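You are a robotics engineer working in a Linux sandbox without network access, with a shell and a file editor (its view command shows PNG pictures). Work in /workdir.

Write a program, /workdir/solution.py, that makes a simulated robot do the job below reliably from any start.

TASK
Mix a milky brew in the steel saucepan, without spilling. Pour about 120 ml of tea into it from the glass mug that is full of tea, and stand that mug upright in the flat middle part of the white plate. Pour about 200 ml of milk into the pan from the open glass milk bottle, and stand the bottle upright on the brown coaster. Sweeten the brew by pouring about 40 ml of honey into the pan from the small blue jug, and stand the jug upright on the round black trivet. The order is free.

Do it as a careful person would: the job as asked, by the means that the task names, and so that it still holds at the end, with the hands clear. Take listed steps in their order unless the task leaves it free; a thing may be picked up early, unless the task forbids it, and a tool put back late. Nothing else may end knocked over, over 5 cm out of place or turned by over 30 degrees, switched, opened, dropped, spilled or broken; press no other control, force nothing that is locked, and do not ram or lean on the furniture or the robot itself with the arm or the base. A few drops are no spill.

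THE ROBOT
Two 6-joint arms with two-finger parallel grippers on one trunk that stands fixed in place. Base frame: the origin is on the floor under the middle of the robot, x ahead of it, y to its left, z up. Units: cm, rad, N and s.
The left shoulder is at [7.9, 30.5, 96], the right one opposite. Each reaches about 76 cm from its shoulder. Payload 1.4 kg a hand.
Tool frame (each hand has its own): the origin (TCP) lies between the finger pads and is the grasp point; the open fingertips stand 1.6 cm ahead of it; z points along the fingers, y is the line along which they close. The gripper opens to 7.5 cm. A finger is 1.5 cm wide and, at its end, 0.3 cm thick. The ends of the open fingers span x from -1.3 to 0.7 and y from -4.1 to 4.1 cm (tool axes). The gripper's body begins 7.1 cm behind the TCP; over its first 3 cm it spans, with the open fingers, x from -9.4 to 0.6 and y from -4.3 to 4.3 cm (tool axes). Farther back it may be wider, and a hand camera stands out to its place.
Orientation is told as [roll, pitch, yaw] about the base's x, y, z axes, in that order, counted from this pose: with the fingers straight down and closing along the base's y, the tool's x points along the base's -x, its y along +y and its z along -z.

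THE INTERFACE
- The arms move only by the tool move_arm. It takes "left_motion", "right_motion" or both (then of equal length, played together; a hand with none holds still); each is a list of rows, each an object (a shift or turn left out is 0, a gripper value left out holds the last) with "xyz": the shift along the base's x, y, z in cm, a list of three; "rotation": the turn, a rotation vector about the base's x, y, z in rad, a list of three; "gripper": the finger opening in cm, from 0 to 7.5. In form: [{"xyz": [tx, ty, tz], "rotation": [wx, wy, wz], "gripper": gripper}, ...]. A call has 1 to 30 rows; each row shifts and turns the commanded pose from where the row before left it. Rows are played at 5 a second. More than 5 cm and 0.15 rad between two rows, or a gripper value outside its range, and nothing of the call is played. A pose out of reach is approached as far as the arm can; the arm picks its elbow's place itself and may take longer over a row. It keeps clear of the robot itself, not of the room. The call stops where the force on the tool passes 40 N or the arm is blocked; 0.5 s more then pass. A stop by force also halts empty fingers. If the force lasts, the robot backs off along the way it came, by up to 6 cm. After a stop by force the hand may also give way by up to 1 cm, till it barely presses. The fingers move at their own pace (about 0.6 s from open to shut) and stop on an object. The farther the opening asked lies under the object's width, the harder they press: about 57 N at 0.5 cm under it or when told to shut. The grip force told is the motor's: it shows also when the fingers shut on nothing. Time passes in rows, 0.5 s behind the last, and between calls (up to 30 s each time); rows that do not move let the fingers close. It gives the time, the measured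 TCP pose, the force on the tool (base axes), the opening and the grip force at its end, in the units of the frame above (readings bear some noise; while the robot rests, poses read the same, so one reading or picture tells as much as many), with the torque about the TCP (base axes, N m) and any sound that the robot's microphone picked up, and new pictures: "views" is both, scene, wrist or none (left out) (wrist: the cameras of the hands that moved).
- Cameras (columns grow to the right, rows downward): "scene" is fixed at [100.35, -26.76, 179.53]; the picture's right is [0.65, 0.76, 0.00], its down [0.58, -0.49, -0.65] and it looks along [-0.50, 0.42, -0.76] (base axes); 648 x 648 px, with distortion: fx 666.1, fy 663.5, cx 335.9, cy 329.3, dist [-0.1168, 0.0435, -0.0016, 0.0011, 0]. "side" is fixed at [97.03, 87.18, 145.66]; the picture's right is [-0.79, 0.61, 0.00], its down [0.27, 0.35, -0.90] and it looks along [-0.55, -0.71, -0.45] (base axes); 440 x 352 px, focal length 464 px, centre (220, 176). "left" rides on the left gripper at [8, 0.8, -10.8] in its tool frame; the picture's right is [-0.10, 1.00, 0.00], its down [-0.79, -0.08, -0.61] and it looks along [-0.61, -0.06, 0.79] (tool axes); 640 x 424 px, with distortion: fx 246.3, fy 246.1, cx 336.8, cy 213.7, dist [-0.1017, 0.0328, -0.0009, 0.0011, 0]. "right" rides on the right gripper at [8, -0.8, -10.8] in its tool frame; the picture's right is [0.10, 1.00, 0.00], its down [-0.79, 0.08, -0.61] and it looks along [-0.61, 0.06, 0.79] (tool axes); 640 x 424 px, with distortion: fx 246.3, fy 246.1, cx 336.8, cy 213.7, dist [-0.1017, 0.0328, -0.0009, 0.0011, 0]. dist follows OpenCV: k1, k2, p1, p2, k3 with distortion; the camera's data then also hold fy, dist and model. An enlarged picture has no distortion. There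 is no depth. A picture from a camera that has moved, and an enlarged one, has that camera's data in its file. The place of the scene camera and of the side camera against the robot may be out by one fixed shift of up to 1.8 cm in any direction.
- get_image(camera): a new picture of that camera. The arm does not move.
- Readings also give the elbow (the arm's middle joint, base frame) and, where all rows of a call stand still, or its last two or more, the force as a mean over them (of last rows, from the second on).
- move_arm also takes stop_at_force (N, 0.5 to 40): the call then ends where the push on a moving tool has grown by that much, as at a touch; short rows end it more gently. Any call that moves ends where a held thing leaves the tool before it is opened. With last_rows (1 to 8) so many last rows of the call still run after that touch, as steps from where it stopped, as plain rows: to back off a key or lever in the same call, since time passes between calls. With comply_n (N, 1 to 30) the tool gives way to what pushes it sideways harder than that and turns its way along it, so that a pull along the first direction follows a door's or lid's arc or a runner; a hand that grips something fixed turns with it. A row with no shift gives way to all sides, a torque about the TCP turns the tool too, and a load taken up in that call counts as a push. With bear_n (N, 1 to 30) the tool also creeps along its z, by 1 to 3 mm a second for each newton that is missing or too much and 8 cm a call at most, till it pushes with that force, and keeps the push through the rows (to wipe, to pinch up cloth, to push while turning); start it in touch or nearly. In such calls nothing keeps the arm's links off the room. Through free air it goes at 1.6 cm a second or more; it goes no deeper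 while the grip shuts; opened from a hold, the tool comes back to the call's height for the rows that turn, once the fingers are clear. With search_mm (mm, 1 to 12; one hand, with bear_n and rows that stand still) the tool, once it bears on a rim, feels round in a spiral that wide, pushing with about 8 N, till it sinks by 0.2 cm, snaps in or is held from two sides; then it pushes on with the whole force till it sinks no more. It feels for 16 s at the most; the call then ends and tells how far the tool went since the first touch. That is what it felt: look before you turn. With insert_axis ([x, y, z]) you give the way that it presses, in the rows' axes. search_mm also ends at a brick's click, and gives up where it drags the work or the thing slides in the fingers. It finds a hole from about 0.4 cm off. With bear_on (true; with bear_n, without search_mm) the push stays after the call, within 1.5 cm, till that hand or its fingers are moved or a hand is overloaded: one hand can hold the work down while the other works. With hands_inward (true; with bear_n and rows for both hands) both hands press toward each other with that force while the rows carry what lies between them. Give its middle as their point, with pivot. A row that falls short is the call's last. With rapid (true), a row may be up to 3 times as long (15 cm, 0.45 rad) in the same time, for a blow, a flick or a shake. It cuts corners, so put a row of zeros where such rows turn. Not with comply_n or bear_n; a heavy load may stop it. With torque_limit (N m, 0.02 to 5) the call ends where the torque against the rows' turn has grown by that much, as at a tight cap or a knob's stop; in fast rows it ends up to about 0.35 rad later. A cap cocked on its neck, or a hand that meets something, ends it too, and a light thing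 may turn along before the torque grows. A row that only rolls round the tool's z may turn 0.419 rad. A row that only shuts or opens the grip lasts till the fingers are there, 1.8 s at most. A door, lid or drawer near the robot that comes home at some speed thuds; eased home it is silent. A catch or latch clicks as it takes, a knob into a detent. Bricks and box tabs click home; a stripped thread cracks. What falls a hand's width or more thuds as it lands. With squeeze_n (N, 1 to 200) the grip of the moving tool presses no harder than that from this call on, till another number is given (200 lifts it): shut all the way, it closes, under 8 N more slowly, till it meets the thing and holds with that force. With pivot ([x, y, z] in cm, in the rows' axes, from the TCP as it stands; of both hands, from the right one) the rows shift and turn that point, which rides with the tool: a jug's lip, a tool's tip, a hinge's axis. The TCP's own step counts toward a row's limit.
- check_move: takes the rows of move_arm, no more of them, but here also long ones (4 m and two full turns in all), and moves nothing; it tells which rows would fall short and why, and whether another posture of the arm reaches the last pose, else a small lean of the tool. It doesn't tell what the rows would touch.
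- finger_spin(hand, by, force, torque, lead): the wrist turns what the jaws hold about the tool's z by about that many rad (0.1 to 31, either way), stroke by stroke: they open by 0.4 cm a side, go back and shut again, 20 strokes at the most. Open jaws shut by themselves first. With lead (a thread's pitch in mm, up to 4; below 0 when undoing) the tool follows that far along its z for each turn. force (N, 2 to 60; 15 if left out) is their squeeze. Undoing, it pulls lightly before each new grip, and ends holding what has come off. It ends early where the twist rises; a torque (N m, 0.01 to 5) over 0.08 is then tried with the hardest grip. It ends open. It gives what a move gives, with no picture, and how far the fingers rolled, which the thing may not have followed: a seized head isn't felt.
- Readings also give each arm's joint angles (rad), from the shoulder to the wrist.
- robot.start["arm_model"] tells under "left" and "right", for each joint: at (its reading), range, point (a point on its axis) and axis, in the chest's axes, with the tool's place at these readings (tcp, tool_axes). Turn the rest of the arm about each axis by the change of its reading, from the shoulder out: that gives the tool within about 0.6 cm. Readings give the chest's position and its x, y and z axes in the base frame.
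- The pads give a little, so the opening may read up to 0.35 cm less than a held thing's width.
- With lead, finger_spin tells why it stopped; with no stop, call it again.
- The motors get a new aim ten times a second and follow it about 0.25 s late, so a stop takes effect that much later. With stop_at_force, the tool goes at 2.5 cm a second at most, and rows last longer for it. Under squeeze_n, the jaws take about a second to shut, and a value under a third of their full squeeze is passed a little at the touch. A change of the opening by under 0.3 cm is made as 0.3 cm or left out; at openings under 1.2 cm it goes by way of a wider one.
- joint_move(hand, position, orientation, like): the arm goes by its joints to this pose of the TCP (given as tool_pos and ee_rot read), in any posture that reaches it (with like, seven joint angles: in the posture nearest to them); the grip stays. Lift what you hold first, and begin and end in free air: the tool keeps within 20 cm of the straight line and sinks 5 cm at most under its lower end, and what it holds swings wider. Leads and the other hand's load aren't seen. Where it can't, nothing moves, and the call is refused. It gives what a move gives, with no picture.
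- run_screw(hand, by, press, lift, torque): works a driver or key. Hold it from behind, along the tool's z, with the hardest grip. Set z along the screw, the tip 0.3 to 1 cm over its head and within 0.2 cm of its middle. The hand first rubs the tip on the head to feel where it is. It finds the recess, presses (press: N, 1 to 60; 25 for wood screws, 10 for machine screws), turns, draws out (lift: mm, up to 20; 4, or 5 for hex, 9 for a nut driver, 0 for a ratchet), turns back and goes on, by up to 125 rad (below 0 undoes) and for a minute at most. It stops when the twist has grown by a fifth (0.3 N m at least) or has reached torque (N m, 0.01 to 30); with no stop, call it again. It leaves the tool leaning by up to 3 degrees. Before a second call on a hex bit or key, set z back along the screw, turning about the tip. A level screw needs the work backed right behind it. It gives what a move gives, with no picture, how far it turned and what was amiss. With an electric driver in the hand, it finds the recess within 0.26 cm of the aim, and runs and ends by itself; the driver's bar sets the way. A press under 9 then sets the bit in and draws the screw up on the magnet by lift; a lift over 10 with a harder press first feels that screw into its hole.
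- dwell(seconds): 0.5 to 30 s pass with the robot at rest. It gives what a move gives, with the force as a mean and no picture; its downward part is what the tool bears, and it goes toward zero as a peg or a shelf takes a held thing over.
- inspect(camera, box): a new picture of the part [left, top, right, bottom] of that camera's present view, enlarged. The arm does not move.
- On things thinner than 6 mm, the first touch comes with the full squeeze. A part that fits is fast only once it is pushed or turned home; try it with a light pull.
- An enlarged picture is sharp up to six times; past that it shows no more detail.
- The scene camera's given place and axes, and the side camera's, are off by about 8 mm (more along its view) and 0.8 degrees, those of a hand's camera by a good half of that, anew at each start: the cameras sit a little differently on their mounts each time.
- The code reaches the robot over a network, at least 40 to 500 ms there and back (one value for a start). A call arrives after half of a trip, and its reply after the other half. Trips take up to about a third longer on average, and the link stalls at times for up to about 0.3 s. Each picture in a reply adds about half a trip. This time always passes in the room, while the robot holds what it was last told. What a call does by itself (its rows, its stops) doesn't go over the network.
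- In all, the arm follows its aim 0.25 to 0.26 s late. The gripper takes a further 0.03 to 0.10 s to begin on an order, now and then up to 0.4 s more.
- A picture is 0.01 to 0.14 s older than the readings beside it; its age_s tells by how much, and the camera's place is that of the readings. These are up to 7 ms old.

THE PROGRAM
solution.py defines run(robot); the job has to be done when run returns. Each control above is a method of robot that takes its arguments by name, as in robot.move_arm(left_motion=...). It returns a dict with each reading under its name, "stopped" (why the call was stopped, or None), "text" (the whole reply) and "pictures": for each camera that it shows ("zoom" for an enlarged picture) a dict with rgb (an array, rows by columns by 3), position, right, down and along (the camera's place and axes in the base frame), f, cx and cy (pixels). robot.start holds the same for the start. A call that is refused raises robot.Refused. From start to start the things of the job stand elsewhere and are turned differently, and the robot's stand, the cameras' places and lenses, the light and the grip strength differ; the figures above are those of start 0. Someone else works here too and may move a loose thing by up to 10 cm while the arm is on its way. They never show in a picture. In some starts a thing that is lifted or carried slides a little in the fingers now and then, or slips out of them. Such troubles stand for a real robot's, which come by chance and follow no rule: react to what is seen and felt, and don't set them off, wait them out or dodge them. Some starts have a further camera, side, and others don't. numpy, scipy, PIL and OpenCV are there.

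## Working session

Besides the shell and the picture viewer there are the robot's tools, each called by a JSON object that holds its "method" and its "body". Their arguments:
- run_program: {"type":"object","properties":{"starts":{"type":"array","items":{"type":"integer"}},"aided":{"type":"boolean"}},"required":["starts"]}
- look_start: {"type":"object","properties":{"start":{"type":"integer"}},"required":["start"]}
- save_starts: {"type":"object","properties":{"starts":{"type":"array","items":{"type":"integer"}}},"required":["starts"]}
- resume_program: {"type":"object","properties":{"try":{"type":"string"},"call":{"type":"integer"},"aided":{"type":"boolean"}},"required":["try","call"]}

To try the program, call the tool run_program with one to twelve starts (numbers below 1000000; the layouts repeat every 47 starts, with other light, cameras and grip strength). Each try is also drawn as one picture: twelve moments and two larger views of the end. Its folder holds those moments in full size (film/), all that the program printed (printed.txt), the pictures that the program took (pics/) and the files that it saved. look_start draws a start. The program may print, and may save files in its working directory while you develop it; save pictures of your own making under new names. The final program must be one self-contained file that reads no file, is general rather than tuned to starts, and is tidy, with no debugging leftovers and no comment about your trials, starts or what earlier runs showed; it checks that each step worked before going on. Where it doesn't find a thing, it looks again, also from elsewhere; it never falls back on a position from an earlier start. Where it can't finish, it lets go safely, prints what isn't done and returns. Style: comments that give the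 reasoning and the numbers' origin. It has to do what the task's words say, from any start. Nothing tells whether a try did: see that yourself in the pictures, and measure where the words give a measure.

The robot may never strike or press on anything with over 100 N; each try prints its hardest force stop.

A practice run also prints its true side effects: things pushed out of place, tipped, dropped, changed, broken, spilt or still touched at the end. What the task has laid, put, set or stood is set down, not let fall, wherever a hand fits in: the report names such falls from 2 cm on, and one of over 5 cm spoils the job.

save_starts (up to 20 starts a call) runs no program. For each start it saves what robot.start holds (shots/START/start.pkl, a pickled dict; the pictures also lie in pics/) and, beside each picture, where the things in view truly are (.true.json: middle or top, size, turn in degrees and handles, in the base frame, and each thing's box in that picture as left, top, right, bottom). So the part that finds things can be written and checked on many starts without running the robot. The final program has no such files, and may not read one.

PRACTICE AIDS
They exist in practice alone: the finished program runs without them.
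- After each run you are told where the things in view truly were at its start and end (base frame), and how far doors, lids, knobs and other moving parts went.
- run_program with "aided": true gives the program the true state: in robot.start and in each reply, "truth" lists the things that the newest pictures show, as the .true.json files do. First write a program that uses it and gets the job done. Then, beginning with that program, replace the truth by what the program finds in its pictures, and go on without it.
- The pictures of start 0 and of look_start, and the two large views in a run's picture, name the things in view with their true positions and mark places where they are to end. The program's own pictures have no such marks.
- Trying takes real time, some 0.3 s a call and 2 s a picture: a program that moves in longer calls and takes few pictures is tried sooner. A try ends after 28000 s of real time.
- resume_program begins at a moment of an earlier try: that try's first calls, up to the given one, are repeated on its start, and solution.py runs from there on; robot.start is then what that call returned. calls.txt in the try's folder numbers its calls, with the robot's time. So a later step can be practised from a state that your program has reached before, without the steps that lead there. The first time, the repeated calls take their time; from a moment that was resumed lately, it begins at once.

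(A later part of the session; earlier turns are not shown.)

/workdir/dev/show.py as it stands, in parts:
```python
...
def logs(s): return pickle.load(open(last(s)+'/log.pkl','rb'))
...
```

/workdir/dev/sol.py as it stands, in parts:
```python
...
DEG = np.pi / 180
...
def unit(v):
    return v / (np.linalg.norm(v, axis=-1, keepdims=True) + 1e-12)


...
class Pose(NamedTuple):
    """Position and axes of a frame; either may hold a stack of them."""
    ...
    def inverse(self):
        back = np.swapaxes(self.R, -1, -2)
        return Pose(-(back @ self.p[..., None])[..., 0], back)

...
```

View /workdir/viz/m.png

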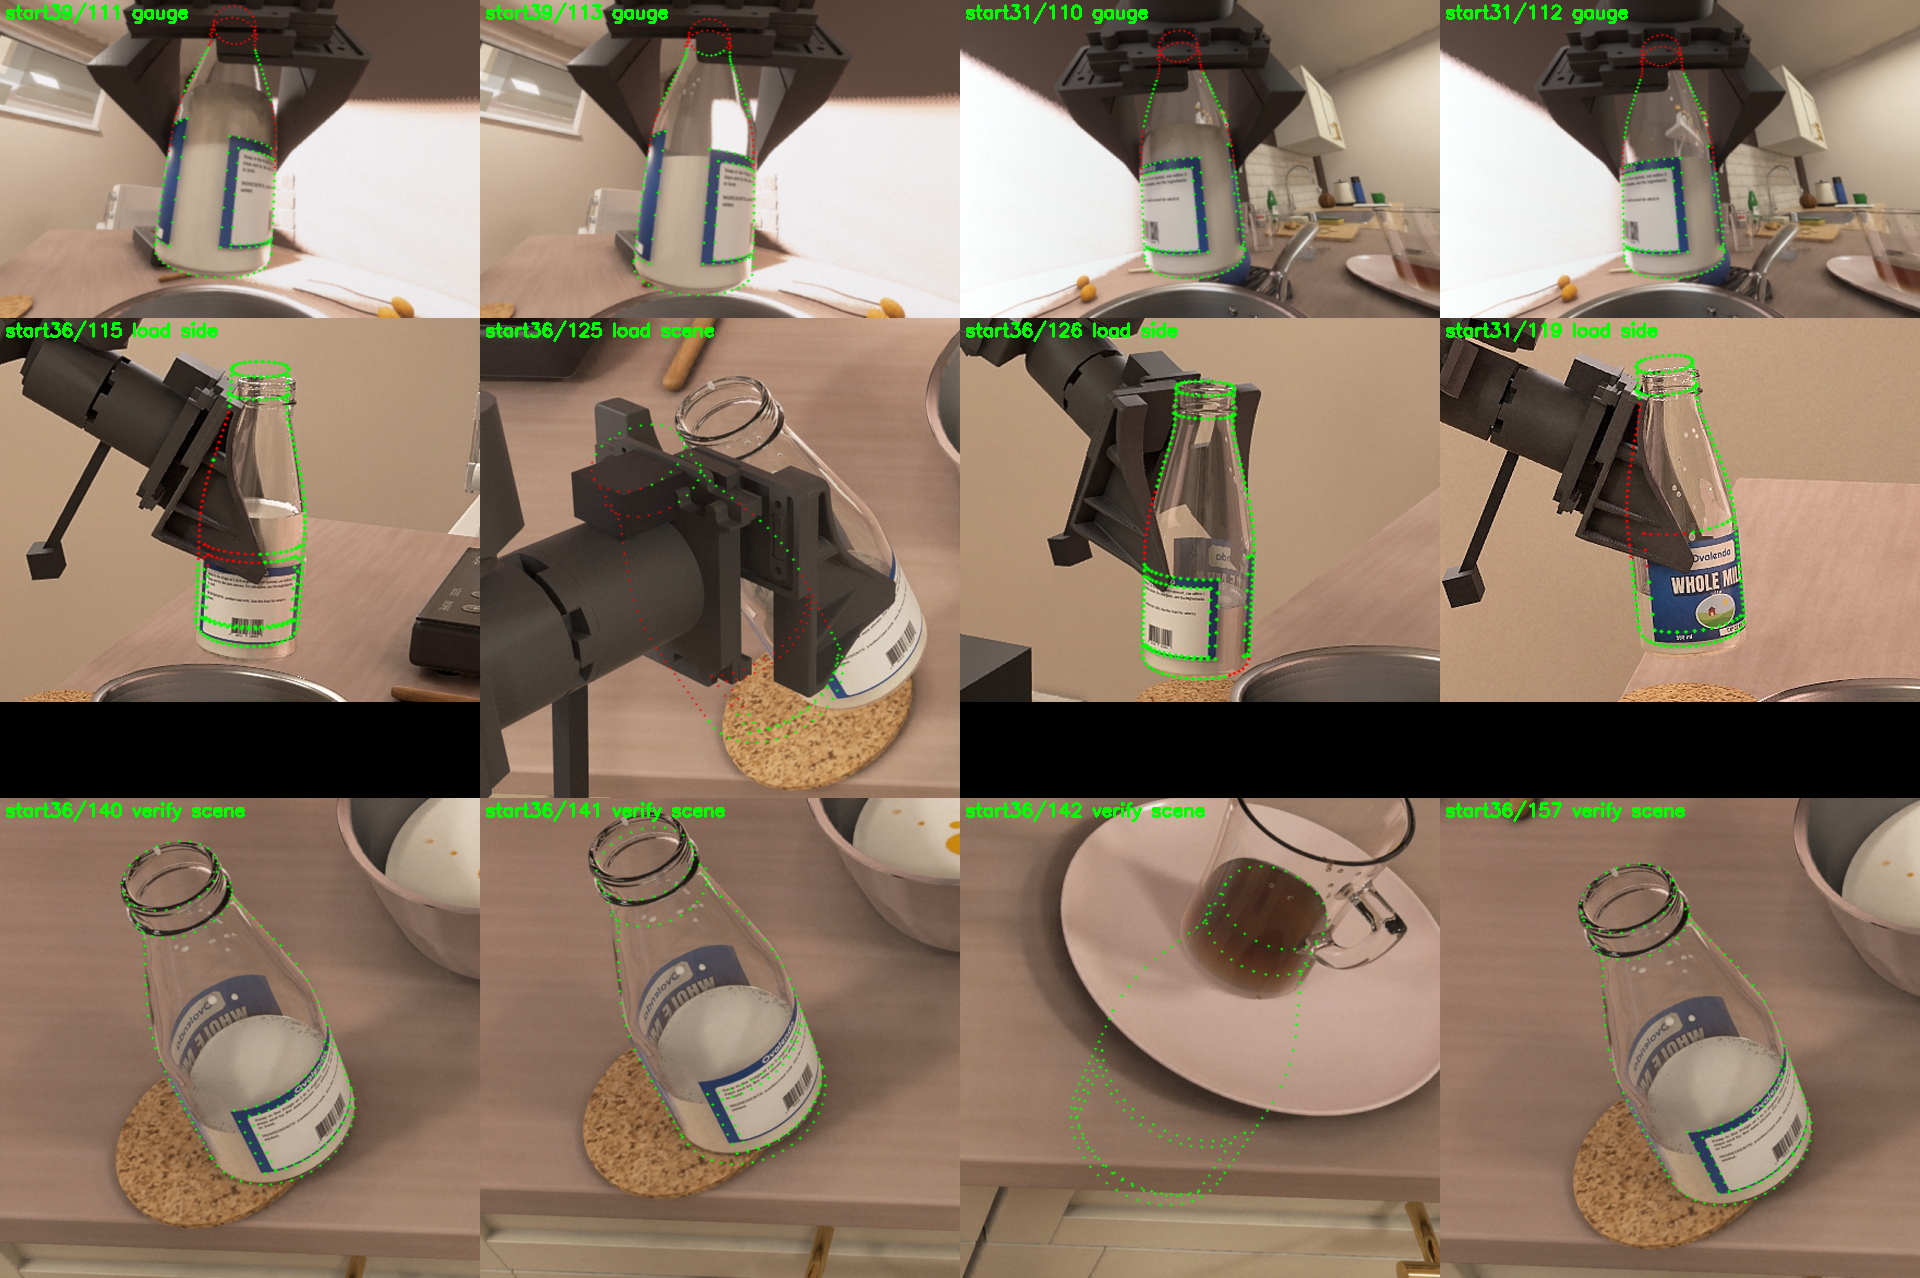

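```bash
cd /workdir/dev; export OMP_NUM_THREADS=1 OPENBLAS_NUM_THREADS=1; cat > t46.py <<'EOF'
from show import *
for r in sorted(glob.glob(f'/workdir/runs/{sys.argv[1]}*')):
    r=r.split('/')[-1];L,V=logs(r)
    def tilt(c):
        for t in L[c-1][2].get('truth') or []:
            if 'bottle' in t['name']: return t.get('tilt')
    row=[]
    for i,d in enumerate(V):
        if d['name']=='bottle' and d['tag']=='home': row.append(f"{tilt(d['call'])}");nxt=V[i+1]
        if d['name']=='bottle' and d['tag']=='hold':
            T=Pose(*d['tool']);h=T.inverse()@Pose(*d['pose']);t=h.inverse()
            row.append(f"[p{np.arcsin(-T.R[2,2])/DEG:.0f} in{np.arcsin(-t.R[2,2])/DEG:.0f} s{t.p@-unit(t.R[:,2]*[1,1,0]):.1f} h{t.p[2]:.1f} T{tilt(d['call'])} m{np.arccos(d['pose'][1][2,2])/DEG:.0f}]")
    print(r[4:],*row[:9],'...',*row[-2:])
EOF
python3 t46.py 030
```

```text
start18 ...
start28 0 0 0 0 4 3 [p29 in26 s0.1 h8.1 T3 m3] [p29 in26 s1.2 h7.9 T4 m4] [p29 in26 s1.2 h7.9 T4 m4] ... [p27 in27 s1.0 h7.8 T1 m0] [p27 in25 s0.1 h8.2 T1 m3]
start30 0 0 0 0 0 3 [p30 in27 s0.5 h6.9 T4 m4] [p31 in26 s0.5 h6.9 T5 m5] [p31 in26 s0.5 h6.9 T5 m5] ... [p23 in24 s0.4 h7.2 T6 m0] [p24 in24 s0.4 h7.2 T0 m1]
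start31 0 0 0 0 0 1 [p30 in28 s0.3 h6.9 T2 m1] [p31 in28 s0.4 h6.9 T4 m3] [p31 in28 s0.4 h6.9 T4 m3] ... [p24 in24 s1.0 h7.3 T4 m1] [p24 in25 s0.8 h7.2 T6 m1]
start32 0 0 0 0 0 2 [p30 in27 s0.4 h6.6 T3 m4] [p31 in26 s0.5 h6.6 T4 m5] [p31 in26 s0.5 h6.6 T4 m5] ... [p31 in24 s0.5 h7.3 T5 m7] [p25 in24 s0.5 h7.3 T2 m1]
start33 ...
start36 0 0 0 0 0 2 [p30 in26 s0.4 h7.1 T4 m4] [p31 in25 s0.4 h7.1 T5 m5] [p31 in25 s0.4 h7.1 T5 m5] ... [p24 in24 s0.6 h7.1 T2 m0] [p24 in24 s0.4 h7.1 T3 m1]
start38 0 0 0 0 1 2 [p30 in26 s0.5 h7.3 T3 m4] [p31 in24 s0.6 h7.3 T5 m7] [p31 in24 s0.6 h7.3 T5 m7] ... [p24 in23 s0.6 h7.3 T4 m1] [p24 in25 s0.5 h7.3 T4 m1]
start39 0 0 0 0 0 1 [p30 in25 s0.4 h6.8 T4 m5] [p30 in25 s0.3 h6.8 T4 m5] [p30 in25 s0.3 h6.9 T4 m5] ... [p25 in24 s1.2 h8.3 T6 m1] [p25 in24 s1.3 h8.4 T4 m1]
start40 0 0 0 0 0 3 [p30 in26 s0.7 h7.0 T3 m4] [p31 in25 s0.7 h7.0 T4 m6] [p31 in25 s0.7 h7.0 T4 m6] ... [p24 in25 s0.6 h7.1 T1 m1] [p25 in25 s0.6 h7.1 T1 m1]
start41 0 0 0 0 1 2 [p30 in26 s0.4 h7.0 T4 m5] [p31 in26 s0.5 h7.1 T5 m5] [p31 in26 s0.5 h7.1 T5 m5] ... [p27 in31 s3.5 h8.3 T7 m4] [p31 in30 s3.2 h8.4 T4 m1]
start42 0 0 0 0 0 2 [p30 in26 s0.4 h6.9 T4 m4] [p31 in26 s0.4 h6.9 T5 m5] [p31 in26 s0.4 h6.9 T5 m5] ... [p25 in26 s0.5 h6.8 T2 m1] [p26 in26 s0.4 h6.9 T1 m0]
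```

```bash
cd /workdir; wc -l src/*.py; cat src/a_head.py src/b_arm.py
```

```text
   108 src/a_head.py
   146 src/b_arm.py
   268 src/c_shapes.py
   403 src/d_vision.py
    69 src/d_x.py
   319 src/e_plan.py
   341 src/f_robot.py
   464 src/g_cook.py
  2118 total
"""Pours tea, milk and honey into the saucepan and stands each vessel on its mat."""

import copy
import itertools
from typing import NamedTuple

import cv2
import numpy as np
from scipy.integrate import cumulative_trapezoid
from scipy.interpolate import PchipInterpolator
from scipy.ndimage import distance_transform_edt
from scipy.optimize import least_squares
from scipy.spatial.transform import Rotation, Slerp

DEG = np.pi / 180
UP = np.array([0.0, 0.0, 1.0])
COUNTER = 90.0  # height of the worktop, cm


class Trouble(Exception):
    """A step did not work out."""


# ---------------------------------------------------------------- geometry

def unit(v):
    return v / (np.linalg.norm(v, axis=-1, keepdims=True) + 1e-12)


def turn(axis, angle=1.0):
    """Rotation matrices about `axis` by `angle` times its length (both may be arrays)."""
    vec = np.asarray(axis, float) * np.asarray(angle, float)[..., None]
    return Rotation.from_rotvec(vec.reshape(-1, 3)).as_matrix().reshape(vec.shape + (3,))


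def turn_vector(R):
    return Rotation.from_matrix(R).as_rotvec()


def heading(azimuth):
    a = np.asarray(azimuth, float)
    return np.stack([np.cos(a), np.sin(a), 0 * a], -1)


def azimuth_of(v):
    return np.arctan2(v[..., 1], v[..., 0])


def wrap(angle):
    return (angle + np.pi) % (2 * np.pi) - np.pi


def grid(xs, ys, zs):
    return np.stack(np.meshgrid(xs, ys, zs, indexing="ij"), -1).reshape(-1, 3).astype(float)


def span(half, step):
    count = int(round(half / step))
    return step * np.arange(-count, count + 1)


def spline(points, count):
    """`count` evenly spaced points on a smooth curve through the given ones."""
    points = np.array(points, float)
    run = np.r_[0, np.cumsum(np.linalg.norm(np.diff(points, axis=0), axis=1))]
    return PchipInterpolator(run, points)(np.linspace(0, run[-1], count))


class Pose(NamedTuple):
    """Position and axes of a frame; either may hold a stack of them."""
    p: np.ndarray
    R: np.ndarray

    def __matmul__(self, other):
        return Pose(self.p + (self.R @ other.p[..., None])[..., 0], self.R @ other.R)

    def inverse(self):
        back = np.swapaxes(self.R, -1, -2)
        return Pose(-(back @ self.p[..., None])[..., 0], back)

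    def carry(self, points):
        """Points (n, 3) of this frame in the outer one."""
        return self.p[..., None, :] + points @ np.swapaxes(self.R, -1, -2)

    def shifted(self, by):
        return Pose(self.p + by, self.R)

    def full(self):
        """The same with both members spread to one stack shape."""
        shape = np.broadcast_shapes(self.p.shape[:-1], self.R.shape[:-2])
        return Pose(np.broadcast_to(self.p, shape + (3,)), np.broadcast_to(self.R, shape + (3, 3)))

    def at(self, index):
        p, R = self.full()
        return Pose(p[index], R[index])


def upright(position, yaw=0.0):
    return Pose(np.asarray(position, float), turn(UP, yaw))


def chain(*paths):
    """Poses and stacks of poses joined into one stack."""
    paths = [path.full() for path in paths]
    return Pose(np.vstack([path.p.reshape(-1, 3) for path in paths]),
                np.vstack([path.R.reshape(-1, 3, 3) for path in paths]))


# ---------------------------------------------------------------- the arm's build
# Lengths and limits are those of robot.start["arm_model"] with its joints turned to zero.

SIDE = {"left": 1.0, "right": -1.0}
UPPER_ARM, FOREARM, FOREARM_BEND, WRIST_LINK = 26.4, 25.22, 0.240, 7.4
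WRIST = np.array([-4.4, 0.0, -16.63])  # where the last two joint axes cross, tool frame
LIMITS = np.array([[-2.5, -1.536, 0.035, -1.536, -1.536, -2.059],
                   [2.5, 2.059, 3.054, 1.536, 1.536, 2.059]])
STIFFNESS = np.array([8000, 8000, 8000, 1000, 1000, 1000])  # N cm per rad, measured under load
OPEN = 7.5
PARKED = 75 * DEG  # an idle arm swings this far outward, where it hides nothing


def shoulder(hand):
    """The point of the first joint's axis at shoulder height."""
    return np.array([6.0, 30.0 * SIDE[hand], 96.0])


def tool_axes(azimuth, pitch):
    """Fingers toward `azimuth`, `pitch` below the level, closing level, camera underneath."""
    return turn(UP, azimuth) @ turn([0, 1, 0], np.pi / 2 + pitch)


def joint_angles(hand, tool):
    """Inverse kinematics; out of reach, the arm is stretched toward the pose."""
    p, R = tool.full()
    wrist = p + R @ WRIST - shoulder(hand)
    swing = azimuth_of(wrist)
    M = turn(UP, -swing) @ R
    pitch = np.arctan2(M[..., 0, 2], M[..., 2, 2]) % (2 * np.pi)
    x = np.hypot(wrist[..., 0], wrist[..., 1]) - 2 - WRIST_LINK * np.sin(pitch)
    z = wrist[..., 2] - WRIST_LINK * np.cos(pitch)
    bend = np.arccos(np.clip((x * x + z * z - UPPER_ARM ** 2 - FOREARM ** 2) / (2 * UPPER_ARM * FOREARM), -1, 1))
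    lift = np.arctan2(x, z) - np.arctan2(FOREARM * np.sin(bend), UPPER_ARM + FOREARM * np.cos(bend))
    elbow = bend + FOREARM_BEND
    return np.stack([swing, lift, elbow, pitch - lift - elbow, np.arcsin(np.clip(-M[..., 1, 2], -1, 1)),
                     np.arctan2(M[..., 1, 0], M[..., 1, 1])], -1)


def joint_places(hand, angles):
    """The elbow, the first joint of the wrist, and the point where its last two axes cross."""
    slants = np.cumsum(angles[..., 1:4], -1) - [0, FOREARM_BEND, 0]
    outward = heading(angles[..., :1])
    links = outward * np.sin(slants)[..., None] + UP * np.cos(slants)[..., None]
    return shoulder(hand) + 2 * outward + np.cumsum(links * [[UPPER_ARM], [FOREARM], [WRIST_LINK]], -2)


def tool_pose(hand, angles):
    """Forward kinematics."""
    R = turn(UP, angles[..., 0]) @ turn([0, 1, 0], angles[..., 1:4].sum(-1))
    R = R @ turn([1, 0, 0], angles[..., 4]) @ turn(UP, angles[..., 5])
    return Pose(joint_places(hand, angles)[..., 2, :] - R @ WRIST, R)


def sag(hand, tool, centre):
    """By how much each joint gives under 1 N that hangs at `centre` (tool frame)."""
    tool, angles = tool.full(), joint_angles(hand, tool)
    elbow, wrist, cross = np.moveaxis(joint_places(hand, angles), -2, 0)
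    across, first = heading(angles[..., 0] + np.pi / 2), shoulder(hand) + 2 * heading(angles[..., 0])
    axes = np.stack([0 * across + UP, across, across, across, np.cross(across, unit(cross - wrist)), tool.R[..., 2]], -2)
    levers = (tool.p + tool.R @ centre)[..., None, :] - np.stack([first, first, elbow, wrist, cross, cross], -2)
    return -np.cross(axes, levers)[..., 2] / STIFFNESS


def posture(hand, tool):
    """The room left to the arm's limits (cm; below zero the pose is out of reach), and the
    centres of balls that cover the arm from the wrist to the shoulder."""
    angles = joint_angles(hand, tool)
    elbow, wrist, cross = np.moveaxis(joint_places(hand, angles), -2, 0)
    missed = np.linalg.norm(tool.p + tool.R @ WRIST - cross, axis=-1)
    stretch = np.linalg.norm(wrist - shoulder(hand) - 2 * heading(angles[..., 0]), axis=-1) + missed
    # A joint's room counts as the way that a point 22 cm from its axis could still go. With the
    # wrist under 9 cm from the first axis, that joint would have to whip round.
    room = np.minimum.reduce([22 * np.minimum(angles - LIMITS[0], LIMITS[1] - angles).min(-1),
                              1.5 * (UPPER_ARM + FOREARM - stretch),
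                              np.linalg.norm((cross - shoulder(hand))[..., :2], axis=-1) - 9])
    yaw_motor = cross + 6 * np.cross(unit(cross - wrist), heading(angles[..., 0] + np.pi / 2))
    balls = [yaw_motor] + [wrist + (elbow - wrist) * t for t in np.linspace(0, 1, 6)]
    balls += [elbow + (shoulder(hand) - elbow) * t for t in (0.25, 0.5, 0.75)]
    return room, np.stack(balls, -2)


ARM_BALL = 3.8  # radius of those balls


def hand_balls(hand, opening):
    """Balls (x, y, z, radius; tool frame) that cover the hand, measured in pictures of it.
    The fingers are triangular plates that thicken from 0.3 cm at the tip to 2.3 cm."""
    balls = []
    for z, top, thick in [(1.2, -0.7, 0.4), (0, -1.8, 0.5), (-1.2, -2.7, 0.7), (-2.4, -3.5, 1.1),
                          (-3.8, -4.9, 1.6), (-5.8, -8.5, 2.3)]:
        r = thick / 2
        for x in np.linspace(0.7 - r, top + r, int((0.7 - top) / (1 + r)) + 2):
            balls += [(x, side * (opening / 2 + r), z, r) for side in (-1, 1)]
    balls += [(x, y, -8.1, 1.0) for x in np.linspace(-0.4, -8.4, 5) for y in np.linspace(-3.3, 3.3, 5)]
    balls += [(-4.4, 0, z, 3.0) for z in (-11.5, -14.5, -17.5, -20.5)]
    balls += [(x, 0.09 * x * SIDE[hand], -11.9, 0.7) for x in (0, 1.6, 3.2, 4.8, 6.4)]  # camera stalk
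    balls += [(8.65, 0.8 * SIDE[hand], -11.6, 1.5)]  # camera
    return np.array(balls)


def sweep(hand, start, end, count=12):
    """Tool poses from `start` to `end` on an arc about the shoulder. Two poses that hold a
    vessel upright differ by a turn about the vertical, so it stays upright between them."""
    t = np.linspace(0, 1, count)
    polar, axes = [], []
    for pose in (start, end):
        wrist = pose.p + pose.R @ WRIST - shoulder(hand)
        polar.append(np.array([azimuth_of(wrist), np.hypot(*wrist[:2]), wrist[2]]))
        axes.append(turn(UP, -polar[-1][0]) @ pose.R)
    swing, radius, height = (polar[0] + (polar[1] - polar[0]) * t[:, None]).T
    R = turn(UP, swing) @ turn(turn_vector(axes[1] @ axes[0].T), t) @ axes[0]
    return Pose(shoulder(hand) + heading(swing) * radius[:, None] + UP * height[:, None] - R @ WRIST, R)


def line(start, end, count=6):
    """Tool poses on the straight line from `start` to `end`."""
    t = np.linspace(0, 1, count)
    return Pose(start.p + (end.p - start.p) * t[:, None], turn(turn_vector(end.R @ start.R.T), t) @ start.R)


def placed(balls, pose):
    """Balls (x, y, z, radius) of a frame in the outer one."""
    centres = pose.carry(balls[:, :3])
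    return np.concatenate([centres, np.broadcast_to(balls[:, 3:], centres.shape[:-1] + (1,))], -1)


def arm_screens(hand, tool, opening):
    """Balls that hide what the arm hides, grown a little to close the gaps between them."""
    links = posture(hand, tool)[1]
    links = np.concatenate([links, np.full(links.shape[:-1] + (1,), ARM_BALL + 1)], -1)
    return np.concatenate([links, placed(hand_balls(hand, opening) + [0, 0, 0, 0.45], tool)], -2)


def hanging(hand, swing):
    """The arm folded behind the worktop's edge with its fingers down, swung outward by `swing`."""
    swing *= SIDE[hand]
    return Pose(shoulder(hand) + 20 * heading(swing) + 4 * UP, tool_axes(swing, 90 * DEG))


def lookout(hand, swing=-8 * DEG):
    """High over the worktop's edge, from where the hand's camera overlooks all within reach."""
    swing *= SIDE[hand]
    return Pose(shoulder(hand) + 24 * heading(swing) + 18 * UP, tool_axes(swing, 52 * DEG))
```

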